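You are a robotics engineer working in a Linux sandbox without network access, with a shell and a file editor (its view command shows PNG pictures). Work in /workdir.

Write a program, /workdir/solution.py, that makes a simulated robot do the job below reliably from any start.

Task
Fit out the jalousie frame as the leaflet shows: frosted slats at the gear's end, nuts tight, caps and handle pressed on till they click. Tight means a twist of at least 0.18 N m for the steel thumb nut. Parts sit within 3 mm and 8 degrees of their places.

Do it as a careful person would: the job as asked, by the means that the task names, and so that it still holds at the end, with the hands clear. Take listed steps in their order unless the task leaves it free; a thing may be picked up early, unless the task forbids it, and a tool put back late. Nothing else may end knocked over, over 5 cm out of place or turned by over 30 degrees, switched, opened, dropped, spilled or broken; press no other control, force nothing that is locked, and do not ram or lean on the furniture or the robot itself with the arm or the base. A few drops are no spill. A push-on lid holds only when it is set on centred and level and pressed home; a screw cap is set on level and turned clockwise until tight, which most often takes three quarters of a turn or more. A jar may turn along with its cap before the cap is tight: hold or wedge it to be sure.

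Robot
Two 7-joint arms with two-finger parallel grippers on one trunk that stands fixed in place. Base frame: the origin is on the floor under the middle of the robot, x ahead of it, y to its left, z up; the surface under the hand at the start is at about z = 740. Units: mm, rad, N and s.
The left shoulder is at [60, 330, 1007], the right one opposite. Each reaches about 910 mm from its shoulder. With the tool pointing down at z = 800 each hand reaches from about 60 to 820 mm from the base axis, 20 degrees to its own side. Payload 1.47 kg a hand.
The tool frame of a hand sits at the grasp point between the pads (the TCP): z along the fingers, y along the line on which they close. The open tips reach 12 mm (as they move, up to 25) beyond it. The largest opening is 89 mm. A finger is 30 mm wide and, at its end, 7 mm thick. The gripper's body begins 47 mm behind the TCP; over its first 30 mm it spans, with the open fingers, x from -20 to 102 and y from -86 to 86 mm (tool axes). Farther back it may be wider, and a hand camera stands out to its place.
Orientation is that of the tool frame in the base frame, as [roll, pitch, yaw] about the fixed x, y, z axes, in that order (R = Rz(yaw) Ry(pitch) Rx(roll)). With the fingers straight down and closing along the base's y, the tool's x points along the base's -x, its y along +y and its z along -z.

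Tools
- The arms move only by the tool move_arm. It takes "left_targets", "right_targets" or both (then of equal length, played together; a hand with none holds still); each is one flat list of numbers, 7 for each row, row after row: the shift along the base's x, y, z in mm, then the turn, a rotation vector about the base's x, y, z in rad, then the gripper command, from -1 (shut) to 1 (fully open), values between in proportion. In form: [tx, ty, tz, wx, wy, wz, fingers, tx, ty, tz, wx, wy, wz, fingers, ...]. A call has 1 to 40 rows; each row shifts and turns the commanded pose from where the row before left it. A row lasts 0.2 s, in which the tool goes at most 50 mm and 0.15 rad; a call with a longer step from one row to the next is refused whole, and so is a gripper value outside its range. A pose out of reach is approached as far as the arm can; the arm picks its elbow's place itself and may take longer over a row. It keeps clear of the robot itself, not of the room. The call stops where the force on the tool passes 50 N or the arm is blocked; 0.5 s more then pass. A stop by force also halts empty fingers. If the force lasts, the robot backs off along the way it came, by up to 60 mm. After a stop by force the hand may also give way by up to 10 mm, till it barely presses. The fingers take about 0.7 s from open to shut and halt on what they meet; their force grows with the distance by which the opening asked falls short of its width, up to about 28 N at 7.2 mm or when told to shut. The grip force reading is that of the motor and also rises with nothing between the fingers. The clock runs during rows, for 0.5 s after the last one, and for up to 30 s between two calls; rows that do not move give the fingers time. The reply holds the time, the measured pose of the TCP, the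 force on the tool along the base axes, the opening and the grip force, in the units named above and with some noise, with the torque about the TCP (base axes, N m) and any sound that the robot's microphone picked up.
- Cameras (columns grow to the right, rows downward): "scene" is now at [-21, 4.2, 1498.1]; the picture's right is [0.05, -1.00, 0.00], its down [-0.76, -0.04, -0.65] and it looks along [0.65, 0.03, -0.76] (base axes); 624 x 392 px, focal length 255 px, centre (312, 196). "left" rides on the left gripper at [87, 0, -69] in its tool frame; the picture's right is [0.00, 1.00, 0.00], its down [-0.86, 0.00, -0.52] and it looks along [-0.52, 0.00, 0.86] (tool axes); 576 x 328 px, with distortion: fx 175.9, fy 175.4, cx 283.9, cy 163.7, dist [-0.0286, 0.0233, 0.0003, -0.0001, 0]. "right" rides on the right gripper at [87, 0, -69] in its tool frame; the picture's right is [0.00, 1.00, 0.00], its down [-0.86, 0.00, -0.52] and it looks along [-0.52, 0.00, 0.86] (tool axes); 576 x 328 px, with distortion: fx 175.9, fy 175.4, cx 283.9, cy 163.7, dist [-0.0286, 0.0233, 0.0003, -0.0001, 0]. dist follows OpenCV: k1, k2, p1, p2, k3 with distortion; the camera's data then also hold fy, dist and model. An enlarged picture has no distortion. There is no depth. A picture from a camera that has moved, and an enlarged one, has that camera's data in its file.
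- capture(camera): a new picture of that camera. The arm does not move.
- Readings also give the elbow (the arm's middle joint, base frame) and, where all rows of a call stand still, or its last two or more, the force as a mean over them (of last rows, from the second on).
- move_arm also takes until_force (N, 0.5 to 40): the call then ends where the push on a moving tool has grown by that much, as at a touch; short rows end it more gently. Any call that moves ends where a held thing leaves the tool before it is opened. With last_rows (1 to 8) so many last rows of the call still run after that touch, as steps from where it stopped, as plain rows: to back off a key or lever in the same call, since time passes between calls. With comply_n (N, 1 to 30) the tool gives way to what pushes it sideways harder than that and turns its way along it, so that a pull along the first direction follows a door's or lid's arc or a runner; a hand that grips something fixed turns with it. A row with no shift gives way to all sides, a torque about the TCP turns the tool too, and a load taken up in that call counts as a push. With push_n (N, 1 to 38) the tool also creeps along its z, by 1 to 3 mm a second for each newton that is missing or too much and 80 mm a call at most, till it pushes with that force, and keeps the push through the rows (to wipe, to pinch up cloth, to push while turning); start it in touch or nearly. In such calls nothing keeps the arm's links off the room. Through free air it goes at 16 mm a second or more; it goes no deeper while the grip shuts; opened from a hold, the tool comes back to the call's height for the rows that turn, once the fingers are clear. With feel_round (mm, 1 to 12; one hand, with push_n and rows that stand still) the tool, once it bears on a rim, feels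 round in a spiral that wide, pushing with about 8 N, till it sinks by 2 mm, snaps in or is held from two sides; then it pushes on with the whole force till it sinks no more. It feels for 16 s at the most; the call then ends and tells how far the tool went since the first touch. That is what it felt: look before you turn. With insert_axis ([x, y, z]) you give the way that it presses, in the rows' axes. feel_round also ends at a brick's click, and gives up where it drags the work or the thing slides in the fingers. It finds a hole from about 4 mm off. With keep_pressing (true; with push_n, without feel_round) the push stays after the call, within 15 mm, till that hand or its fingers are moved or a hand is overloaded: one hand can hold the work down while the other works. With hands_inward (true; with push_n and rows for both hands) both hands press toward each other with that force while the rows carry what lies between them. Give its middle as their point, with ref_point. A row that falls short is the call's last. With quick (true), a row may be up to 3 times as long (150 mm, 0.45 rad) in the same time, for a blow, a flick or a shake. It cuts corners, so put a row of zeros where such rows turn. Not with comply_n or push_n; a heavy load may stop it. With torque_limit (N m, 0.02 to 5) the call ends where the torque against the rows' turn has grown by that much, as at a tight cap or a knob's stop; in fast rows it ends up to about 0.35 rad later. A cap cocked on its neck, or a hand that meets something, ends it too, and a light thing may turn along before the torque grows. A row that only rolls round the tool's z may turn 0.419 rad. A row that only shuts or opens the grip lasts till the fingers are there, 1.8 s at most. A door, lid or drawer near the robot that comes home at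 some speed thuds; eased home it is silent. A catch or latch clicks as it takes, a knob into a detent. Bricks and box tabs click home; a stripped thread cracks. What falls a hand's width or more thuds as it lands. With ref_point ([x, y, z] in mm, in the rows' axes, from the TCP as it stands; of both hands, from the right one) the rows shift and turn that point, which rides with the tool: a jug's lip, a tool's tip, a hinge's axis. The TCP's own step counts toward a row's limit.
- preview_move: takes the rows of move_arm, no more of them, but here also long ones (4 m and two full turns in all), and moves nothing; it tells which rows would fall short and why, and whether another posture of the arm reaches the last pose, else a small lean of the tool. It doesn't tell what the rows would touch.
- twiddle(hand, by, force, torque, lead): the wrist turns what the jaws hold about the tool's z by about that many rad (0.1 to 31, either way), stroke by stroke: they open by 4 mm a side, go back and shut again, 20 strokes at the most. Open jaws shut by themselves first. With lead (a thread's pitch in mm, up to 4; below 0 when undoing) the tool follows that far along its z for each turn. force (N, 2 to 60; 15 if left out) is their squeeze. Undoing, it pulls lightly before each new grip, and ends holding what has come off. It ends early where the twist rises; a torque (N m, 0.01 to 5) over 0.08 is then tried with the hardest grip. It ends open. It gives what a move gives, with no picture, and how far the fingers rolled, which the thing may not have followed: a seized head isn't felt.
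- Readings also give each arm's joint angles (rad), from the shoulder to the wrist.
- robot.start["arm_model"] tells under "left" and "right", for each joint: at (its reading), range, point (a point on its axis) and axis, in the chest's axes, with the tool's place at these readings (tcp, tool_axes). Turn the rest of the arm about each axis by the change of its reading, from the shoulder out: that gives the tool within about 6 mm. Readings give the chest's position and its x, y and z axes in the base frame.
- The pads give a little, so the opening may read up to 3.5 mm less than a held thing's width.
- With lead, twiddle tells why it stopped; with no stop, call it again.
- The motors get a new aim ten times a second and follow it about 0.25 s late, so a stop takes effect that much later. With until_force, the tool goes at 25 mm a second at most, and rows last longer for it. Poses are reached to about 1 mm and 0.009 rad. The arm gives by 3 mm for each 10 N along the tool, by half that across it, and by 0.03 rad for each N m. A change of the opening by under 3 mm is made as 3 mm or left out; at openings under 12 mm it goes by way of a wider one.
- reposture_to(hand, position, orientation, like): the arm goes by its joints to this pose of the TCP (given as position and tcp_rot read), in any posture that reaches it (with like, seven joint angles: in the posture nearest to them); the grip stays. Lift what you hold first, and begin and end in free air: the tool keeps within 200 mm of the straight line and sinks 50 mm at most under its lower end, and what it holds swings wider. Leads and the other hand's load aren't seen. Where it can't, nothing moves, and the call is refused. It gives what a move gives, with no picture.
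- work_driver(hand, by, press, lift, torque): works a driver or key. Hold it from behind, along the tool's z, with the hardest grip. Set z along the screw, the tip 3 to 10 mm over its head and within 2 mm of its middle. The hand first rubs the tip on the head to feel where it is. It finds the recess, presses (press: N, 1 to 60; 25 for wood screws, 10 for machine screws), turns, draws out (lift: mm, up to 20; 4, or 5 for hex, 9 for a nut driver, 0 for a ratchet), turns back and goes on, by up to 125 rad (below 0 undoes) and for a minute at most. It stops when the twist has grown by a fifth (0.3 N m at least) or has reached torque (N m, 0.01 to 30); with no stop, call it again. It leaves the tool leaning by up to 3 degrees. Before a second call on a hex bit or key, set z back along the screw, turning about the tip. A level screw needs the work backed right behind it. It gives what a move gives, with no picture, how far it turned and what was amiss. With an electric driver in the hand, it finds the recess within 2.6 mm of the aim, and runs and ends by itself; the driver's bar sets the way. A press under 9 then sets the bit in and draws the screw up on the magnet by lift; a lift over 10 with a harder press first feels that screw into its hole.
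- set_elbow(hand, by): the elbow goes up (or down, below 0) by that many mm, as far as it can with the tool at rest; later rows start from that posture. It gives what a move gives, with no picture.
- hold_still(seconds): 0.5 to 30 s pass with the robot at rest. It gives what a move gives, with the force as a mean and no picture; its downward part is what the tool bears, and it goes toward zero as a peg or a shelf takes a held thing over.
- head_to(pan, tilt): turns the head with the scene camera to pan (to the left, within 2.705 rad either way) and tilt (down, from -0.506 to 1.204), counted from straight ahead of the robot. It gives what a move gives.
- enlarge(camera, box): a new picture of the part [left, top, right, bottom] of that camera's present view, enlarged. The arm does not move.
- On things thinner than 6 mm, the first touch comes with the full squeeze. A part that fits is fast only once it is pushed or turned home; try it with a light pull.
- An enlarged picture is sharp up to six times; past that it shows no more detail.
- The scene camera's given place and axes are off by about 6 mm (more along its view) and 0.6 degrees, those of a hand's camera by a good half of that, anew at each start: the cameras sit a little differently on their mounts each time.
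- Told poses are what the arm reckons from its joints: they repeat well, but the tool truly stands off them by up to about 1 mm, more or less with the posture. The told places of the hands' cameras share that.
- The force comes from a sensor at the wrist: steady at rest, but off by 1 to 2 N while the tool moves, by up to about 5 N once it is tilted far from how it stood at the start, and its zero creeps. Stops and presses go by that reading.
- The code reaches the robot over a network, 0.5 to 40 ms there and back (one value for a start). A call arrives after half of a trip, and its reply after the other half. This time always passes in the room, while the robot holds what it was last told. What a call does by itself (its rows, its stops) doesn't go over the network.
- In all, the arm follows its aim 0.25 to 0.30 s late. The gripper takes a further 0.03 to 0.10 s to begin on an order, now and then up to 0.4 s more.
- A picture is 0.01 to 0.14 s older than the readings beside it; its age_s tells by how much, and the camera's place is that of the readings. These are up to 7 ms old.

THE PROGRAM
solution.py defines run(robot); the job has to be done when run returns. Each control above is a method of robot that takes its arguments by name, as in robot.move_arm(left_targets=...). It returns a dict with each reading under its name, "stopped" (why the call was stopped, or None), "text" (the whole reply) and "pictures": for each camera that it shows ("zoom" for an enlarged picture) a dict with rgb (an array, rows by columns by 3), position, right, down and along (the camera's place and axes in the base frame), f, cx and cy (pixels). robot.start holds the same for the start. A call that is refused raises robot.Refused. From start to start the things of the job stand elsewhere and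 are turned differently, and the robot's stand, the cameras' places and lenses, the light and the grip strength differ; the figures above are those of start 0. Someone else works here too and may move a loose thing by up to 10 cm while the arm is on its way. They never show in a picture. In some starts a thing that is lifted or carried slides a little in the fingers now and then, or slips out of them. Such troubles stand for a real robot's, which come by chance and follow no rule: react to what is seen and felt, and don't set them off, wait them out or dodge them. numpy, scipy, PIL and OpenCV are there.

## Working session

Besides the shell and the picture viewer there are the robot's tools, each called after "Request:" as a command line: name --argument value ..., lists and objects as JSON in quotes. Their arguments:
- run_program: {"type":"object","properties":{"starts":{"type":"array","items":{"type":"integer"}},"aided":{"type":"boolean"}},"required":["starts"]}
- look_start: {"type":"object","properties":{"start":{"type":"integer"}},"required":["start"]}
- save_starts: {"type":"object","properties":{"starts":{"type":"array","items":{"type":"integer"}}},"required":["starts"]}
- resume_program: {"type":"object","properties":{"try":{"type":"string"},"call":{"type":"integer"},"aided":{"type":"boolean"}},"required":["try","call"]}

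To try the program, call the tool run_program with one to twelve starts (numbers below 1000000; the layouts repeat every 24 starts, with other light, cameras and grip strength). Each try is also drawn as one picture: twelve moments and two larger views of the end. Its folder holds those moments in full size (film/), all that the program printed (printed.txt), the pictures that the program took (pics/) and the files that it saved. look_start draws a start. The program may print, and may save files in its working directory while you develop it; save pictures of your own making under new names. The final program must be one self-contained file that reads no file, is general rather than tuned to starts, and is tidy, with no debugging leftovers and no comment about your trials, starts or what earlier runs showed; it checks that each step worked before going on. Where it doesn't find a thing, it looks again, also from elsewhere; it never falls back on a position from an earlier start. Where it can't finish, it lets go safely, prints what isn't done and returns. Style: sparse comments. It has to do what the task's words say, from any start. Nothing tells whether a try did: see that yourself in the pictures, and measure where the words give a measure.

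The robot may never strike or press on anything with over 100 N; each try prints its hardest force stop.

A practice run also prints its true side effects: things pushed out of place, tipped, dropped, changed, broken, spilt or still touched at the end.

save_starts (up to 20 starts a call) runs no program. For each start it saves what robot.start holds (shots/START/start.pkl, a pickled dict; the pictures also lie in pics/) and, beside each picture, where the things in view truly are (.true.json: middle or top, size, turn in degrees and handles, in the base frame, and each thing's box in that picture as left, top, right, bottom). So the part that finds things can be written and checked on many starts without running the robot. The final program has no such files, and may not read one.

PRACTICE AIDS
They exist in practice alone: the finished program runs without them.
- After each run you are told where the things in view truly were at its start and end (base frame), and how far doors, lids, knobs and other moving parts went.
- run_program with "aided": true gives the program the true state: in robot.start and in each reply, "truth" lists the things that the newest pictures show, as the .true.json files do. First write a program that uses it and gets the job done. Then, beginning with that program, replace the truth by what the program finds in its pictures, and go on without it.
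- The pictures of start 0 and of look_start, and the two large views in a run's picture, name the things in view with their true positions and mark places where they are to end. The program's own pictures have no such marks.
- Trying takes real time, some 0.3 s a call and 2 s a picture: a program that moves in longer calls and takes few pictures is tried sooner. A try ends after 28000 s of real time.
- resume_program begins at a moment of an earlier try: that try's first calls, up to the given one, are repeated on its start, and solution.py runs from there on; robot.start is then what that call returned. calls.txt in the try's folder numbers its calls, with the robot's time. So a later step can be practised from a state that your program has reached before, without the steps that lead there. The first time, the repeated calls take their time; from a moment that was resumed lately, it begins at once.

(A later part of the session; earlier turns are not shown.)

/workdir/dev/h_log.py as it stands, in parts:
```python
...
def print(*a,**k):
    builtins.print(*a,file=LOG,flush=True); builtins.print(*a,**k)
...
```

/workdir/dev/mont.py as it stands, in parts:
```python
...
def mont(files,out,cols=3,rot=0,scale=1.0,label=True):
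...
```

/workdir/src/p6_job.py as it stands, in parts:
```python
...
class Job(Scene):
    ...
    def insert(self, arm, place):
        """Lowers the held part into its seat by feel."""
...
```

```bash
cd /workdir; grep -v identify runs/020_start49/log.txt | cut -c1-200 | grep -v "^      " | head -230
```

```text
[  34.0  19 cpu   2] calibrate left 0.7159186800468673 [705.93  26.67 739.87] [ 0.77 -5.   -2.61 -0.01  0.   -0.  ] [169. 147. 125.]
[  62.6  35 cpu   2] calibrate right 0.7040607286486095 [705.28  25.42 740.18] [ 0.09  0.23  3.09 -0.    0.    0.  ] [161.5 146.5 130.5]
[  66.7  49 cpu   9] fixture board 0.86 [ 735.27 -343.97  739.99] 0.0023762347879791963
[  66.7  49 cpu  24] fixture rack 0.84 [609.95 324.51 739.9 ] 2.7115611576130143
[  66.7  51 cpu  48] survey 
[ 118.0  57 cpu  50] examine nut 0.28 [ 657.85 -430.63  762.94] [-26.66  -0.07   1.67] 60.5
[ 118.0  57 cpu  58] survey 
[ 134.8  64 cpu  60] examine nut 0.62 [ 693.39 -516.2   751.15] [-1.87 -2.39 -2.98] 76.0
[ 134.8  64 cpu  60] ===== left slat -90 0
[ 147.5  72 cpu  65] examine slat 0.89 [584.4 324.5 789.4] [-0.67  1.24  0.  ] 0.0
[ 147.5  72 cpu  67] plan slat left final cost 1.7 leans 0/0 w 5 slack 18/11 [0.   0.   4.71] [ 0.  0. 20.] [615.93  26.58 815.88] [ 0.  0. -1.]
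[ 158.8  75 cpu  67] hover 0.91 [ 0.59  0.03 -0.  ] [0.   0.01 0.04]
[ 166.5  79 cpu  67] grip 4.8 5 [ 0.2  -0.13 -0.02] [-1.1  0.2  0.7]
[ 175.4  86 cpu  68] held 0.86 [0.64 0.   0.11] -0.3 4.8
[ 184.2  88 cpu  68] down 0 [-0.01  0.02  0.  ] [-0.07  0.25  0.14] [-0.2  0.2 -1.4] 4.8
[ 188.9  93 cpu  68] check 0.87 [0.05 0.04 0.38] [0.04 0.48 0.04]
[ 188.9  93 cpu  68] ===== left slat -30 0
[ 196.9 100 cpu  72] examine slat 0.89 [684.52 329.33 789.4 ] [-0.2   1.27  0.  ] 0.0
[ 196.9 100 cpu  72] plan slat left final cost 1.8 leans 0/0 w 5 slack 18/11 [0.   0.   4.71] [ 0.  0. 20.] [675.93  26.64 815.88] [ 0.  0. -1.]
[ 206.9 105 cpu  72] hover 0.9 [ 0.67  0.03 -0.  ] [0.   0.01 0.06]
[ 215.1 109 cpu  72] grip 4.8 5 [-0.39 -0.57 -0.22] [-0.4 -0.2  0.6]
[ 222.4 116 cpu  73] held 0.83 [ 0.79  0.01 -0.03] -0.5 4.8
[ 231.4 118 cpu  73] down 0 [0.02 0.08 0.  ] [ 0.14 -0.07  0.1 ] [ 0.   0.  -1.4] 4.8
[ 236.1 123 cpu  73] check 0.9 [0.02 0.02 0.19] [0.03 0.18 0.11]
[ 236.1 123 cpu  73] ===== left slat 30 0
[ 244.6 130 cpu  77] examine slat 0.72 [634.59 326.83 789.4 ] [-0.17  1.02  0.  ] 0.0
[ 244.6 130 cpu  77] plan slat left final cost 3.0 leans 25/25 w 5 slack 18/11 [0.   0.   4.71] [ 0.  0. 20.] [735.93  28.69 815.44] [ 0.   -0.42 -0.91]
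[ 254.2 135 cpu  77] hover 0.64 [ 0.73  0.25 -0.01] [0.03 0.01 0.15]
[ 264.4 139 cpu  77] grip 4.8 5 [0.17 0.52 0.03] [-0.9  0.3  0.4]
[ 269.3 142 cpu  77]     < REFUSED reposture_to was refused: it found no way there; nothing moved
[ 271.9 143 cpu  77]     < REFUSED reposture_to was refused: it found no way there; nothing moved
[ 278.9 148 cpu  77] held 0.54 [-0.48  0.01 -0.42] -1.3 4.8
[ 284.8 150 cpu  77] down 0 [ 0.01  0.13 -0.  ] [-0.86 -0.84 33.02] [-0.9 -0.5 -2.4] 5.1
[ 289.1 151 cpu  77] down 1 [ 0.01  0.13 -0.  ] [-1.11 -1.17 -0.79] [-4.1 -0.6  2.1] 4.8
[ 294.7 156 cpu  78] check 0.64 [ 0.19 -0.06  3.35] [-0.24 -0.4  -0.12]
[ 303.9 164 cpu  82] examine slat 0.73 [736.09  27.53 790.76] [1.26 1.87 0.38] 0.3
[ 303.9 164 cpu  82] ===== left slat 90 0
[ 313.8 170 cpu  85] examine slat 0.71 [535.4  321.87 789.4 ] [0.31 0.82 0.  ] 0.0
[ 313.8 170 cpu  86] plan slat left final cost 15.1 leans 40/40 w 5 slack 18/11 [0.   0.   4.71] [ 0. 60. 20.] [790.52  89.79 856.83] [ 0.08 -0.64 -0.76]
[ 322.3 173 cpu  86] hover 0.68 [ 0.24  0.   -0.02] [-0.01 -0.    0.09]
[ 330.7 177 cpu  86] grip 4.8 5 [-0.06  0.48 -0.88] [-0.3 -0.5  0.2]
[ 342.1 184 cpu  86] held 0.68 [ 0.08 -0.13  0.45] 0.0 4.8
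[ 348.5 186 cpu  86] down 0 [-0.27  0.17 -0.  ] [-0.9  -0.46 -1.25] [-0.6 -0.6 -2.1] 5.1
[ 353.2 191 cpu  86] check 0.65 [ 0.01 -0.21 -0.37] [0.11 0.19 0.15]
[ 353.2 191 cpu  86] ===== right bar 0 -145
[ 362.3 198 cpu  89] examine bar 0.83 [ 735.36 -266.73  760.49] [-0.29 -0.29  0.  ] 0.0
[ 362.3 198 cpu  90] plan bar right final cost 3.5 leans 0/0 w 18 slack 18/11 [ 0.   0.  21.1] [0. 0. 1.] [ 705.32 -119.58  806.78] [ 0.  0. -1.]
[ 370.4 202 cpu  90] hover 0.76 [-0.36 -0.11  0.02] [-0.   -0.04 -0.05]
[ 376.7 206 cpu  90] grip 18.0 18 [ 0.11 -0.16  0.79] [-0.6 -0.3  0. ]
[ 383.7 213 cpu  90] held 0.67 [0.21 0.11 0.63] 0.3 18.0
[ 389.1 215 cpu  90] down 0 [ 0.17 -0.16 -0.  ] [ 0.55 -0.14  0.66] [-0.9 -0.6  0.3] 18.0
[ 393.8 220 cpu  90] check 0.55 [ 0.01  0.08 -0.14] [-0.08 -0.05  0.18]
[ 393.8 220 cpu  90] ===== left bar 0 145
[ 402.2 228 cpu  93] examine bar 0.83 [ 735.28 -318.64  760.49] [-0.4  -0.16  0.  ] 0.0
[ 402.2 228 cpu  96] plan bar right stage cost 7.0 leans 0/0 w 18 slack 18/11 [ 0.   0.  21.1] [0. 0. 1.] [405.28  25.34 766.6 ] [ 0.  0. -1.]
[ 412.4 232 cpu  96] hover 0.76 [-0.02 -0.03  0.01] [-0.   -0.06 -0.07]
[ 418.3 236 cpu  96] grip 18.0 18 [ 0.06  0.17 -0.3 ] [ 0.1 -0.3 -0.2]
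[ 426.8 243 cpu  96] held 0.71 [0.19 0.05 0.28] 0.3 18.0
[ 430.9 245 cpu  96] set down [0.34 0.11 0.48]
[ 447.3 258 cpu  98] examine bar 0.92 [405.54  26.77 744.5 ] [-0.04  1.28 -0.48] 0.0
[ 447.3 258 cpu  99] plan bar left final cost 4.7 leans 0/0 w 18 slack 18/11 [ 0.   0.  21.1] [0. 0. 1.] [705.78 171.67 806.47] [ 0.  0. -1.]
[ 455.8 263 cpu  99] hover 0.88 [ 0.15 -0.21  0.02] [ 0.   -0.   -0.03]
[ 461.6 267 cpu  99] grip 18.0 18 [0.32 0.15 0.08] [0.1 0.2 0.6]
[ 470.3 274 cpu  99] held 0.72 [0.28 0.68 0.46] -0.0 18.0
[ 475.8 276 cpu  99] down 0 [ 0.05 -0.26  0.  ] [ 0.67 -0.12  0.91] [-1.1  0.4  0.9] 18.0
[ 480.5 281 cpu 100] check 0.61 [0.01 0.08 0.15] [-0.08 -0.02  0.43]
[ 480.5 281 cpu 100] ===== right cap 90 -145
[ 492.6 291 cpu 101] examine cap 0.82 [ 561.36 -371.67  749.  ] [-0.93 -0.33  0.  ] 0.0
[ 492.6 291 cpu 112] plan cap right final cost 5.3 leans 15/15 w 15 slack 18/11 [ 7.    0.   21.08] [0. 0. 4.] [ 789.22 -130.14  820.73] [ 0.13  0.22 -0.97]
[ 510.2 296 cpu 112] hover 0.81 [-0.15  0.04  0.01] [-0.07  0.07  0.  ]
[ 516.5 300 cpu 112] grip 15.6 15 [ 0.34  0.19 -0.46] [ 0.3 -0.1  0.2]
[ 525.7 307 cpu 112] held 0.72 [-0.03  0.4  -0.28] -0.0 15.6
[ 532.1 309 cpu 112] down 0 [-0.15 -0.   -0.  ] [ 0.25 -0.15  1.15] [-0.2  0.1  0.8] 15.6
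[ 537.0 314 cpu 113] check 0.76 [ 0.12 -0.02  1.32] [-0.09  0.08 -0.  ]
[ 543.1 318 cpu 113] press [ 0.33  0.09 -0.94] [0.91 0.24 0.34] 614.111069909077
[ 545.4 319 cpu 113]    push [0. 0. 0.] 9.547941423749194 [-0.6  0.3  0.6] [-0.07 -0.03 -0.04]
[ 546.8 320 cpu 113]    push [ 0.05 -0.03  0.91] 9.447941423749171 [-0.3  0.2  2.1] [-0.06  0.   -0.04]
[ 548.2 321 cpu 113]    push [0.09 0.05 2.14] 9.347941423749262 [-0.9  0.1  3.4] [-0.07  0.   -0.04]
[ 549.5 322 cpu 113]    push [0.3  0.04 3.46] 9.347941423749262 [-2.4 -0.4  5.5] [-0.08  0.06 -0.03]
[ 550.9 323 cpu 113]    push [0.39 0.08 4.68] 9.24794142374924 [-1.1 -0.2  6. ] [-0.09  0.02 -0.03]
[ 552.3 324 cpu 113]    push [0.52 0.11 6.  ] 9.24794142374924 [-1.6 -0.4  6.9] [-0.09  0.02 -0.03]
[ 553.6 325 cpu 113]    push [0.71 0.16 7.22] 9.147941423749216 [-2.8 -0.9  9.1] [-0.09  0.09 -0.03]
[ 555.0 326 cpu 113]    push [1.15 0.27 8.54] 9.147941423749216 [-3.6 -1.2 10.1] [-0.1   0.11 -0.03]
[ 556.4 327 cpu 113]    push [1.38 0.41 9.86] 9.147941423749216 [-2.2 -0.9 10.6] [-0.11  0.08 -0.03]
[ 557.7 328 cpu 113]    push [ 1.64  0.42 11.18] 9.147941423749216 [-1.9  0.  11.3] [-0.11  0.07 -0.04]
[ 559.1 329 cpu 113]    push [ 1.87  0.52 12.4 ] 9.047941423749194 [-3.9 -1.4 13.4] [-0.12  0.12 -0.03]
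[ 560.5 330 cpu 113]    push [0. 0. 0.] 9.047941423749194 [-4.1 -0.8 14.4] [-0.1   0.15 -0.03]
[ 561.8 331 cpu 113]    push [0.22 0.15 0.99] 9.047941423749194 [-2.1 -0.2 14.7] [-0.1   0.13 -0.04]
[ 563.2 332 cpu 113]    push [0.47 0.17 2.31] 9.047941423749194 [-2.5 -0.3 16. ] [-0.12  0.16 -0.04]
[ 564.6 333 cpu 113]    push [0.67 0.41 3.73] 9.147941423749216 [-4.  -0.8 18. ] [-0.13  0.21 -0.04]
[ 565.9 334 cpu 113]    push [1.05 0.6  5.05] 9.147941423749216 [-2.6 -0.7 18.2] [-0.11  0.19 -0.03]
[ 567.3 335 cpu 113]    push [1.36 0.69 6.37] 9.147941423749216 [-3.1 -0.9 19.1] [-0.12  0.2  -0.03]
[ 568.7 336 cpu 113]     < move_arm {} | heard: snap
[ 568.7 336 cpu 113]    push [1.33 0.5  6.59] 8.047941423749194 [-3.2 -1.3 20.3] [-0.13  0.22 -0.03]
[ 574.8 342 cpu 113] check 0.79 [-0.09  0.07  0.87] [-0.1   0.08 -0.  ]
[ 574.8 342 cpu 113] ===== right cap -90 -145
[ 583.9 350 cpu 114] examine cap 0.85 [ 541.93 -430.58  749.  ] [-0.85 -0.29  0.  ] 0.0
[ 583.9 350 cpu 116] plan cap right final cost 2.3 leans 0/0 w 15 slack 18/11 [ 0.    0.   19.08] [0. 0. 1.] [ 615.32 -119.61  818.26] [ 0.  0. -1.]
[ 591.7 355 cpu 116] hover 0.82 [-0.25 -0.04 -0.  ] [-0.01  0.06  0.  ]
[ 597.9 359 cpu 116] grip 15.6 15 [ 0.1  -0.19 -0.18] [-0.1 -0.1  0.4]
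[ 607.1 366 cpu 116] held 0.73 [ 0.14 -0.25 -0.02] -0.5 15.6
[ 611.1 368 cpu 116] down 0 [ 0.1  -0.25 -0.  ] [ 0.   -0.22  9.8 ] [-0.4 -0.2  0. ] 15.6
[ 614.3 369 cpu 116] down 1 [ 0.1  -0.25 -0.  ] [ 0.1  -0.22  1.2 ] [-0.3 -0.3  0.5] 15.6
[ 619.0 374 cpu 116] check 0.75 [ 0.15 -0.04  1.32] [-0.02  0.   -0.  ]
[ 626.7 378 cpu 117] press [ 0.  0. -1.] [1. 0. 0.] 523.226987054238
[ 629.0 379 cpu 117]    push [0. 0. 0.] 8.84268901313294 [-0.3 -0.2  0.6] [ 0.08 -0.11  0.  ]
[ 630.4 380 cpu 117]    push [-0.35  0.09  0.92] 8.742689013132917 [-0.5 -0.3  2.5] [ 0.08 -0.08  0.  ]
[ 631.8 381 cpu 117]    push [0.01 0.33 2.24] 8.742689013132917 [-0.8 -0.4  4. ] [ 0.08 -0.08  0.  ]
[ 633.1 382 cpu 117]    push [0.11 0.28 3.46] 8.642689013132895 [-1.1 -1.1  6.5] [ 0.07 -0.05  0.  ]
[ 634.5 383 cpu 117]    push [0.44 0.31 4.78] 8.642689013132895 [-1.  -0.4  7.8] [ 0.1  -0.04 -0.01]
[ 635.9 384 cpu 117]    push [0.66 0.36 6.  ] 8.542689013132872 [-2.8 -1.6  9.7] [ 0.05 -0.01 -0.01]
[ 637.2 385 cpu 117]    push [1.   0.45 7.32] 8.542689013132872 [-3.2 -1.  11.1] [ 0.07  0.01 -0.01]
[ 638.6 386 cpu 117]    push [1.28 0.67 8.54] 8.44268901313285 [-2.5 -1.2 13.5] [ 0.07  0.03 -0.01]
[ 640.0 387 cpu 117]    push [1.58 0.81 9.86] 8.44268901313285 [-3.5 -1.4 14.8] [ 0.05  0.01 -0.01]
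[ 641.3 388 cpu 117]    push [ 2.1   0.98 11.18] 8.44268901313285 [-4.4 -1.9 16.4] [ 0.05  0.03 -0.01]
[ 642.7 389 cpu 117]    push [ 2.43  1.21 12.4 ] 8.34268901313294 [-3.6 -1.9 18.6] [ 0.02  0.02 -0.01]
[ 644.0 390 cpu 117]    push [ 2.76  1.74 13.82] 8.44268901313285 [-3.8 -1.2 19.9] [ 0.05  0.03 -0.01]
[ 645.4 391 cpu 117]     < move_arm {} | heard: snap
[ 645.4 391 cpu 117]    push [ 2.82  1.58 14.14] 7.442689013132849 [-3.3 -1.1 19.8] [ 0.03 -0.01  0.01]
[ 651.5 397 cpu 118] check 0.81 [-0.02  0.05  0.5 ] [-0.03  0.13 -0.  ]
[ 651.5 397 cpu 118] ===== left cap 90 145
[ 659.3 405 cpu 119] examine cap 0.81 [ 754.18 -506.74  749.  ] [-0.44 -0.46  0.  ] 0.0
[ 659.3 405 cpu 120] plan cap right stage cost 1.7 leans 5/5 w 15 slack 18/11 [ 0.    0.   19.08] [0. 0. 1.] [443.63   5.35 769.01] [ 0.09 -0.   -1.  ]
[ 667.0 410 cpu 120] hover 0.82 [-0.44  0.12 -0.01] [-0.    0.06  0.  ]
[ 673.4 414 cpu 120] grip 14.7 15 [ 0.05 -0.31 -1.  ] [-0.5 -0.2 -0.6]
[ 684.5 421 cpu 120] held 0.74 [-0.21  0.48 -0.62] -0.0 14.7
[ 688.5 423 cpu 120] set down [-0.06  0.43 -0.72]
[ 705.1 436 cpu 122] examine cap 0.83 [445.8    6.76 749.  ] [0.58 0.91 0.72] 0.0
[ 705.1 436 cpu 131] plan cap left final cost 4.7 leans 15/15 w 15 slack 18/11 [ 7.    0.   21.08] [0. 0. 4.] [789.66 182.34 820.42] [ 0.13 -0.22 -0.97]
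[ 720.8 441 cpu 131] hover 0.85 [ 0.39  0.31 -0.01] [ 0.05  0.02 -0.  ]
[ 727.4 445 cpu 131] grip 15.6 15 [ 0.56 -0.36  0.45] [-0.5  0.4  0.6]
[ 736.4 452 cpu 131] held 0.69 [1.39 0.35 0.25] -0.1 15.6
[ 742.0 454 cpu 131] down 0 [ 0.08 -0.23 -0.  ] [-0.04 -0.15  1.63] [-0.4  0.5  0.8] 15.6
[ 746.7 459 cpu 132] check 0.77 [ 0.16 -0.01  0.66] [0.04 0.12 0.  ]
[ 752.9 463 cpu 132] press [ 0.33 -0.09 -0.94] [ 0.91 -0.24  0.34] 601.8417948813496
[ 755.2 464 cpu 132]    push [0. 0. 0.] 9.917411863025904 [-0.2  0.   0.7] [-0.04 -0.06  0.  ]
[ 756.5 465 cpu 132]    push [0.02 0.   0.99] 9.917411863025904 [0.  0.  2.1] [-0.03 -0.06  0.  ]
[ 757.9 466 cpu 132]    push [0.12 0.   2.21] 9.817411863025995 [-1.2  0.3  4.3] [-0.03 -0.02  0.  ]
[ 759.3 467 cpu 132]    push [ 0.26 -0.04  3.43] 9.717411863025973 [-2.1  0.4  5.4] [-0.01  0.    0.  ]
[ 760.6 468 cpu 132]    push [0.41 0.02 4.75] 9.717411863025973 [-0.9  0.1  6. ] [ 0.   -0.03  0.  ]
[ 762.0 469 cpu 132]    push [0.52 0.   6.07] 9.717411863025973 [-1.3  0.4  7. ] [-0.02  0.   -0.01]
[ 763.4 470 cpu 132]    push [ 0.68 -0.04  7.29] 9.61741186302595 [-2.7  0.6  9.1] [0.01 0.04 0.  ]
[ 764.8 471 cpu 132]    push [ 1.1  -0.12  8.61] 9.61741186302595 [-3.4  0.9 10.3] [ 0.    0.08 -0.01]
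[ 766.1 472 cpu 132]    push [ 1.31 -0.22  9.93] 9.61741186302595 [-1.6  0.5 10.8] [0.01 0.03 0.01]
[ 767.5 473 cpu 132]    push [ 1.5  -0.28 11.15] 9.517411863025927 [-2.1  0.6 11.8] [0.01 0.04 0.  ]
[ 768.9 474 cpu 132]    push [ 1.75 -0.36 12.37] 9.417411863025904 [-3.3  0.9 14. ] [0.02 0.1  0.  ]
[ 770.2 475 cpu 132]    push [0. 0. 0.] 9.517411863025927 [-1.6  0.7 14.5] [0.01 0.06 0.01]
[ 771.6 476 cpu 132]    push [0.14 0.01 0.91] 9.417411863025904 [-2.1  1.  15.4] [0.   0.09 0.  ]
[ 773.0 477 cpu 132]    push [ 0.2  -0.21  2.14] 9.317411863025995 [-2.7  1.1 16.4] [ 0.01  0.1  -0.01]
[ 774.3 478 cpu 132]    push [ 0.82 -0.24  3.16] 9.017411863025927 [-3.6  1.4 18.2] [0.01 0.14 0.  ]
[ 775.7 479 cpu 132]     < move_arm {} | heard: snap
[ 775.7 479 cpu 132]    push [ 0.45 -0.41  3.78] 8.317411863025995 [-3.8  1.3 18.6] [0.03 0.14 0.  ]
[ 781.9 485 cpu 132] check 0.84 [-0.05 -0.13  0.31] [ 0.1  -0.08 -0.  ]
[ 781.9 485 cpu 132] ===== left cap -90 145
[ 794.8 495 cpu 134] examine cap 0.77 [ 657.36 -369.8   757.69] [ 0.96 -1.13  0.  ] 0.0
[ 794.8 495 cpu 136] plan cap right stage cost 2.3 leans 0/0 w 15 slack 18/11 [ 0.    0.   19.08] [0. 0. 1.] [445.29   5.35 769.08] [ 0.  0. -1.]
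[ 803.7 500 cpu 136] hover 0.75 [-0.63 -0.16 -0.01] [0.01 0.03 0.  ]
[ 809.6 504 cpu 136] grip 15.6 15 [-0.14  0.26 -0.36] [-0.6 -0.1 -0.1]
[ 819.6 511 cpu 136] held 0.72 [-0.08  0.3   0.6 ] -0.2 15.6
[ 824.0 513 cpu 136] set down [0.13 0.39 0.08]
[ 840.5 526 cpu 137] examine cap 0.87 [445.51   7.12 749.  ] [ 0.1   1.34 -0.08] 0.0
[ 840.5 526 cpu 139] plan cap left final cost 2.4 leans 0/0 w 15 slack 18/11 [ 0.    0.   19.08] [0. 0. 1.] [615.78 171.58 817.95] [ 0.  0. -1.]
[ 848.4 531 cpu 139] hover 0.85 [0.7  0.1  0.02] [ 0.04 -0.   -0.  ]
[ 854.9 535 cpu 139] grip 14.7 15 [-0.11  0.7   0.6 ] [-0.4  0.3  0.7]
[ 863.3 542 cpu 139] held 0.66 [ 0.93 -0.05  0.42] -0.1 14.7
[ 868.5 544 cpu 139] down 0 [0.13 0.02 0.  ] [0.02 0.04 2.07] [-0.9  0.   0.7] 14.7
[ 873.2 549 cpu 139] check 0.78 [ 0.05 -0.02  1.95] [ 0.13 -0.01 -0.  ]
[ 880.7 553 cpu 140] press [ 0.  0. -1.] [ 0.97 -0.26  0.  ] 507.3166094671941
[ 882.9 554 cpu 140]    push [0. 0. 0.] 8.205961122702206 [0.  0.1 0.7] [-0.05 -0.07  0.01]
[ 884.2 555 cpu 140]    push [ 0.08 -0.08  0.99] 8.205961122702206 [0.  0.1 2.5] [-0.05 -0.07  0.01]
[ 885.6 556 cpu 140]    push [-0.02 -0.2   2.21] 8.105961122702183 [0.1 0.2 5.2] [-0.04 -0.05  0.01]
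[ 887.0 557 cpu 140]    push [ 0.26 -0.42  3.43] 8.005961122702274 [-2.3  0.6  7.4] [-0.03  0.01  0.  ]
[ 888.4 558 cpu 140]    push [ 0.44 -0.59  4.75] 8.005961122702274 [-1.7  0.7  8.5] [-0.02 -0.01  0.  ]
[ 889.7 559 cpu 140]    push [ 0.64 -0.68  5.97] 7.9059611227022515 [-2.3  1.  10. ] [-0.02  0.03  0.  ]
[ 891.1 560 cpu 140]    push [ 0.92 -0.8   7.29] 7.9059611227022515 [-3.3  1.4 11.5] [-0.02  0.04  0.  ]
[ 892.5 561 cpu 140]    push [ 1.21 -0.96  8.51] 7.805961122702229 [-2.9  1.5 14.1] [-0.01  0.03  0.  ]
[ 893.8 562 cpu 140]    push [ 1.66 -1.04  9.73] 7.705961122702206 [-3.5  0.7 15.3] [-0.04  0.05  0.  ]
[ 895.2 563 cpu 140]    push [ 1.98 -1.13 10.95] 7.605961122702183 [-4.   1.  16.9] [-0.05  0.09  0.  ]
[ 896.5 564 cpu 140]    push [ 2.36 -1.25 12.27] 7.605961122702183 [-3.2  0.7 17.7] [-0.04  0.06  0.  ]
[ 897.9 565 cpu 140]     < move_arm {} | heard: snap
[ 897.9 565 cpu 140]    push [ 2.55 -1.23 12.89] 6.9059611227022515 [-4.1  1.  19. ] [-0.04  0.06  0.  ]
[ 904.0 571 cpu 141] check 0.78 [-0.05 -0.15  0.34] [ 0.12 -0.03 -0.  ]
[ 904.0 571 cpu 141] ===== right spindle -85.0 -200.0
[ 914.9 579 cpu 143] examine spindle 1.06 [ 575.01 -489.69  768.  ] [-0.63 -0.56  0.  ] 0.0
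[ 914.9 579 cpu 144] plan spindle right final cost 1.5 leans 0/0 w 18 slack 18/11 [ 0.   0.  19.1] [ 0.  0. -2.] [ 620.34 -174.6   793.28] [ 0.  0. -1.]
[ 922.9 583 cpu 145] hover 1.05 [-0.22  0.12  0.09] [-0.02  0.01 -0.  ]
[ 931.3 587 cpu 145] grip 18.0 18 [ 0.31 -0.24  0.21] [-0.5 -0.2 -0.3]
[ 940.7 594 cpu 145] held 0.92 [0.51 0.47 0.09] -0.3 18.0
[ 946.2 596 cpu 145] down 0 [0.26 0.12 0.  ] [ 0.35 -0.5   0.01] [-0.4 -0.3 -0.6] 18.0
[ 951.1 601 cpu 145] check 1.02 [ 0.29 -0.38  0.26] [ 0.29 -0.17  0.  ]
[ 951.1 601 cpu 145] ===== right housing -85.0 -200.0
[ 962.4 610 cpu 147] examine housing 0.63 [ 458.42 -485.16  753.5 ] [-0.91 -0.16 -0.  ] 0.0
[ 962.4 610 cpu 150] plan housing right final cost 1.7 leans 0/0 w 34 slack 18/11 [ 0.    0.   16.52] [0. 0. 6.] [ 620.34 -174.6   796.2 ] [ 0.  0. -1.]
[ 973.6 615 cpu 150] hover 0.69 [-0.45  0.2  -0.  ] [-0.01 -0.   -0.06]
[ 980.0 619 cpu 150] grip 34.5 34 [0.13 0.06 0.59] [-0.4 -0.3 -0.3]
[ 988.8 626 cpu 151] held 0.64 [0.36 0.35 0.3 ] 0.2 34.5
[ 996.6 628 cpu 151] down 0 [-0.17  0.23 -0.  ] [ 0.46  0.09 -0.08] [-0.7 -0.1 -0.4] 34.5
[1001.3 633 cpu 151] check 0.64 [-0.01  0.28 -0.71] [0.08 0.04 0.18]
[1001.3 633 cpu 151] ===== right nut -45.0 -200.0
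[1009.5 641 cpu 153] examine nut 0.66 [ 700.3  -369.71  764.69] [-0.62 -0.11 -0.  ] 0.0
[1009.5 641 cpu 154] plan nut right final cost 1.5 leans 0/0 w 25 slack 18/11 [ 0.    0.   20.99] [ 0.  0. 11.] [ 660.34 -174.59  813.47] [ 0.  0. -1.]
[1016.7 645 cpu 154] hover 0.77 [-0.26  0.04 -0.01] [-0.04 -0.    0.  ]
[1022.8 649 cpu 154] grip 25.2 25 [ 0.17  0.05 -0.16] [-0.4 -0.3 -0.2]
[1029.2 655 cpu 154] held 0.74 [0.2  0.19 0.77] 0.4 24.9
[1034.1 657 cpu 154] down 0 [-0.27 -0.3  -0.  ] [0.23 0.21 5.87] [-0.6 -0.2 -0.3] 24.3
[1084.7 658 cpu 154] twiddle 14.992 [ 660.  -175.6  815.8] None
[1144.2 659 cpu 154] twiddle 29.984 [ 660.2 -175.3  814.2] None
[1188.2 660 cpu 154]     < twiddle {'hand': 'right', 'by': 15, 'force': 15, 'torque': 0.3, 'lead': 1.0} | fingers rolled: 7.714 / strokes: 5 / stopped: the twist at the wrist rose to the torque asked 
[1188.2 660 cpu 154] twiddle 37.698 [ 660.5 -175.1  813.2] the twist at the wrist rose to the torque asked for
[1192.8 665 cpu 155] check 0.73 [ 0.01 -0.03 -0.2 ] [ 0.09  0.08 -0.  ]
[1192.8 665 cpu 155] ===== right nut -125.0 -200.0
[1202.6 673 cpu 157] examine nut 0.61 [ 693.51 -516.27  751.15] [ 0.12 -0.07 -0.  ] 76.0
[1202.6 673 cpu 158] plan nut right stage cost 4.1 leans 6/70 w 25 slack 18/11 [ 0.    0.   20.99] [ 0.  0. 11.] [ 540.33 -553.68  774.18] [ 0.24  0.91 -0.34]
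[1212.3 678 cpu 158] hover 0.67 [-0.83 -0.21  0.02] [-0.02  0.16 -0.55]
[1219.5 682 cpu 158] grip 26.1 25 [0.21 0.22 0.33] [-0.5  0.1 -0.3]
[1231.2 689 cpu 158] held 0.78 [-0.12  0.35  0.35] -0.0 26.1
[1235.2 691 cpu 158] set down [ 0.32 -0.12 -0.44]
[1249.9 703 cpu 161] examine nut 0.72 [ 546.29 -535.18  756.  ] [ 0.52 -0.4   0.47] 0.0
[1249.9 703 cpu 161] plan nut right final cost 1.6 leans 0/0 w 25 slack 18/11 [ 0.    0.   20.99] [ 0.  0. 11.] [ 580.34 -174.62  813.47] [ 0.  0. -1.]
[1257.3 708 cpu 161] hover 0.72 [-0.29 -0.01 -0.04] [ 0.15 -0.05  0.  ]
[1262.8 712 cpu 161] grip 25.2 25 [ 0.13 -0.12 -0.34] [-0.5 -0.1 -0.1]
[1271.0 719 cpu 161] held 0.74 [-0.65  0.07 -0.03] 0.1 25.2
[1275.8 721 cpu 161] down 0 [-0.13 -0.16 -0.  ] [-0.28 -0.09  5.44] [-0.7  0.  -0.1] 24.9
[1327.0 722 cpu 161] twiddle 14.992 [ 580.6 -174.3  817. ] None
[1385.8 723 cpu 161] twiddle 29.984 [ 580.5 -175.1  814.6] None
[1423.5 724 cpu 161]     < twiddle {'hand': 'right', 'by': 15, 'force': 15, 'torque': 0.3, 'lead': 1.0} | fingers rolled: 7.208 / strokes: 5 / stopped: the twist at the wrist rose to the torque asked 
[1423.5 724 cpu 161] twiddle 37.192 [ 580.1 -175.4  813.6] the twist at the wrist rose to the torque asked for
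[1428.0 729 cpu 161] check 0.66 [ 0.04 -0.02 -0.38] [-0.05  0.07 -0.  ]
[1428.0 729 cpu 161] ===== right handle -85.0 -200.0
[1437.6 737 cpu 164] examine handle 0.68 [ 799.76 -390.79  758.38] [-4.01  1.1   1.64] 112.0
```

```bash
cd /workdir; cat > dev/pic.py <<'E'
import sys,glob,json
sys.path.insert(0,'/workdir/dev')
def files(run):
    calls=[int(l.split()[0]) for l in open(f'/workdir/runs/{run}/calls.txt') if 'enlarge' in l and 'refused' not in l.lower()]
    z=sorted(glob.glob(f'/workdir/runs/{run}/pics/*_zoom.png'),key=lambda f:int(f.split('/')[-1].split('_')[0]))
    return dict(zip(calls[-len(z):],z))
if __name__=='__main__':
    from mont import mont
    m=files(sys.argv[1]); fs=[m[min(m,key=lambda c:abs(c-int(a)))] for a in sys.argv[3:]]
    print(len(m),[f.split('/')[-1] for f in fs]); mont(fs,'/workdir/pics/m.png',int(sys.argv[2]))
E
python3 dev/pic.py 020_start48 2 189 219 238 242 245 267; grep -v identify runs/020_start49/log.txt | cut -c1-200 | grep -v "^      " | grep -v push | tail -22; cat runs/020_start48/pics/219_zoom.json
```

```text
192 ['219_zoom.png', '251_zoom.png', '273_zoom.png', '277_zoom.png', '280_zoom.png', '303_zoom.png']
[1423.5 724 cpu 161]     < twiddle {'hand': 'right', 'by': 15, 'force': 15, 'torque': 0.3, 'lead': 1.0} | fingers rolled: 7.208 / strokes: 5 / stopped: the twist at the wrist rose to the torque asked 
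[1423.5 724 cpu 161] twiddle 37.192 [ 580.1 -175.4  813.6] the twist at the wrist rose to the torque asked for
[1428.0 729 cpu 161] check 0.66 [ 0.04 -0.02 -0.38] [-0.05  0.07 -0.  ]
[1428.0 729 cpu 161] ===== right handle -85.0 -200.0
[1437.6 737 cpu 164] examine handle 0.68 [ 799.76 -390.79  758.38] [-4.01  1.1   1.64] 112.0
[1437.6 737 cpu 172] plan handle right stage cost 12.3 leans 17/17 w 16 slack 26/11 [-7.    0.   21.09] [ 0.  0. -9.] [ 545.43 -543.5   775.27] [-0.   -0.29 -0.96]
[1452.8 742 cpu 172] hover 0.73 [-0.34  0.13  0.09] [ 0.05 -0.11 -0.2 ]
[1459.3 746 cpu 172] grip 16.8 16 [-0.12 -0.06  0.13] [-0.5 -0.2 -0.3]
[1467.9 753 cpu 172] held 0.73 [-0.06  0.1   0.16] 0.1 16.8
[1472.2 755 cpu 172] set down [ 0.41 -0.11 -0.34]
[1485.5 767 cpu 175] examine handle 0.58 [ 545.95 -534.42  749.68] [0.16 0.38 0.36] 112.0
[1485.5 767 cpu 175] plan handle right final cost 7.7 leans 42/70 w 48 slack 18/11 [11.    0.   20.52] [0.  0.  8.5] [ 597.3  -174.61  810.36] [ 0.94  0.   -0.34]
[1493.8 772 cpu 175] hover 0.6 [-0.13 -0.76  0.08] [ 0.1   0.01 -0.16]
[1500.1 776 cpu 175] grip 48.0 48 [0.21 0.38 0.39] [-0.5 -0.7 -0.1]
[1504.8 779 cpu 175]     < REFUSED reposture_to was refused: it found no way there; nothing moved
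[1512.1 784 cpu 175] held 0.65 [-0.77  0.43  2.2 ] 1.2 48.0
[1517.6 786 cpu 175] down 0 [-0.01 -0.11 -0.  ] [-0.04  0.41  3.99] [0.2 1.6 0.1] 48.0
[1522.3 791 cpu 176] check 0.62 [-0.04 -0.02  3.3 ] [-0.27  0.02 -0.14]
[1533.1 796 cpu 177] press [ 0.  0. -1.] [0.97 0.26 0.  ] 513.2133809992913
[1554.5 811 cpu 177]     < move_arm {} | heard: snap
[1560.6 817 cpu 177] check 0.63 [ 0.01  0.29 -0.27] [ 0.16 -0.32 -0.26]
The jalousie is fitted out.
{"position": [563.2, -12.4, 964.9], "right": [-1.0, 0.007, -0.003], "down": [0.0044, 0.8542, 0.52], "along": [0.0062, 0.52, -0.8542], "f": 182.6, "cx": 287.3, "cy": 154.1, "age_s": 0.076}
```

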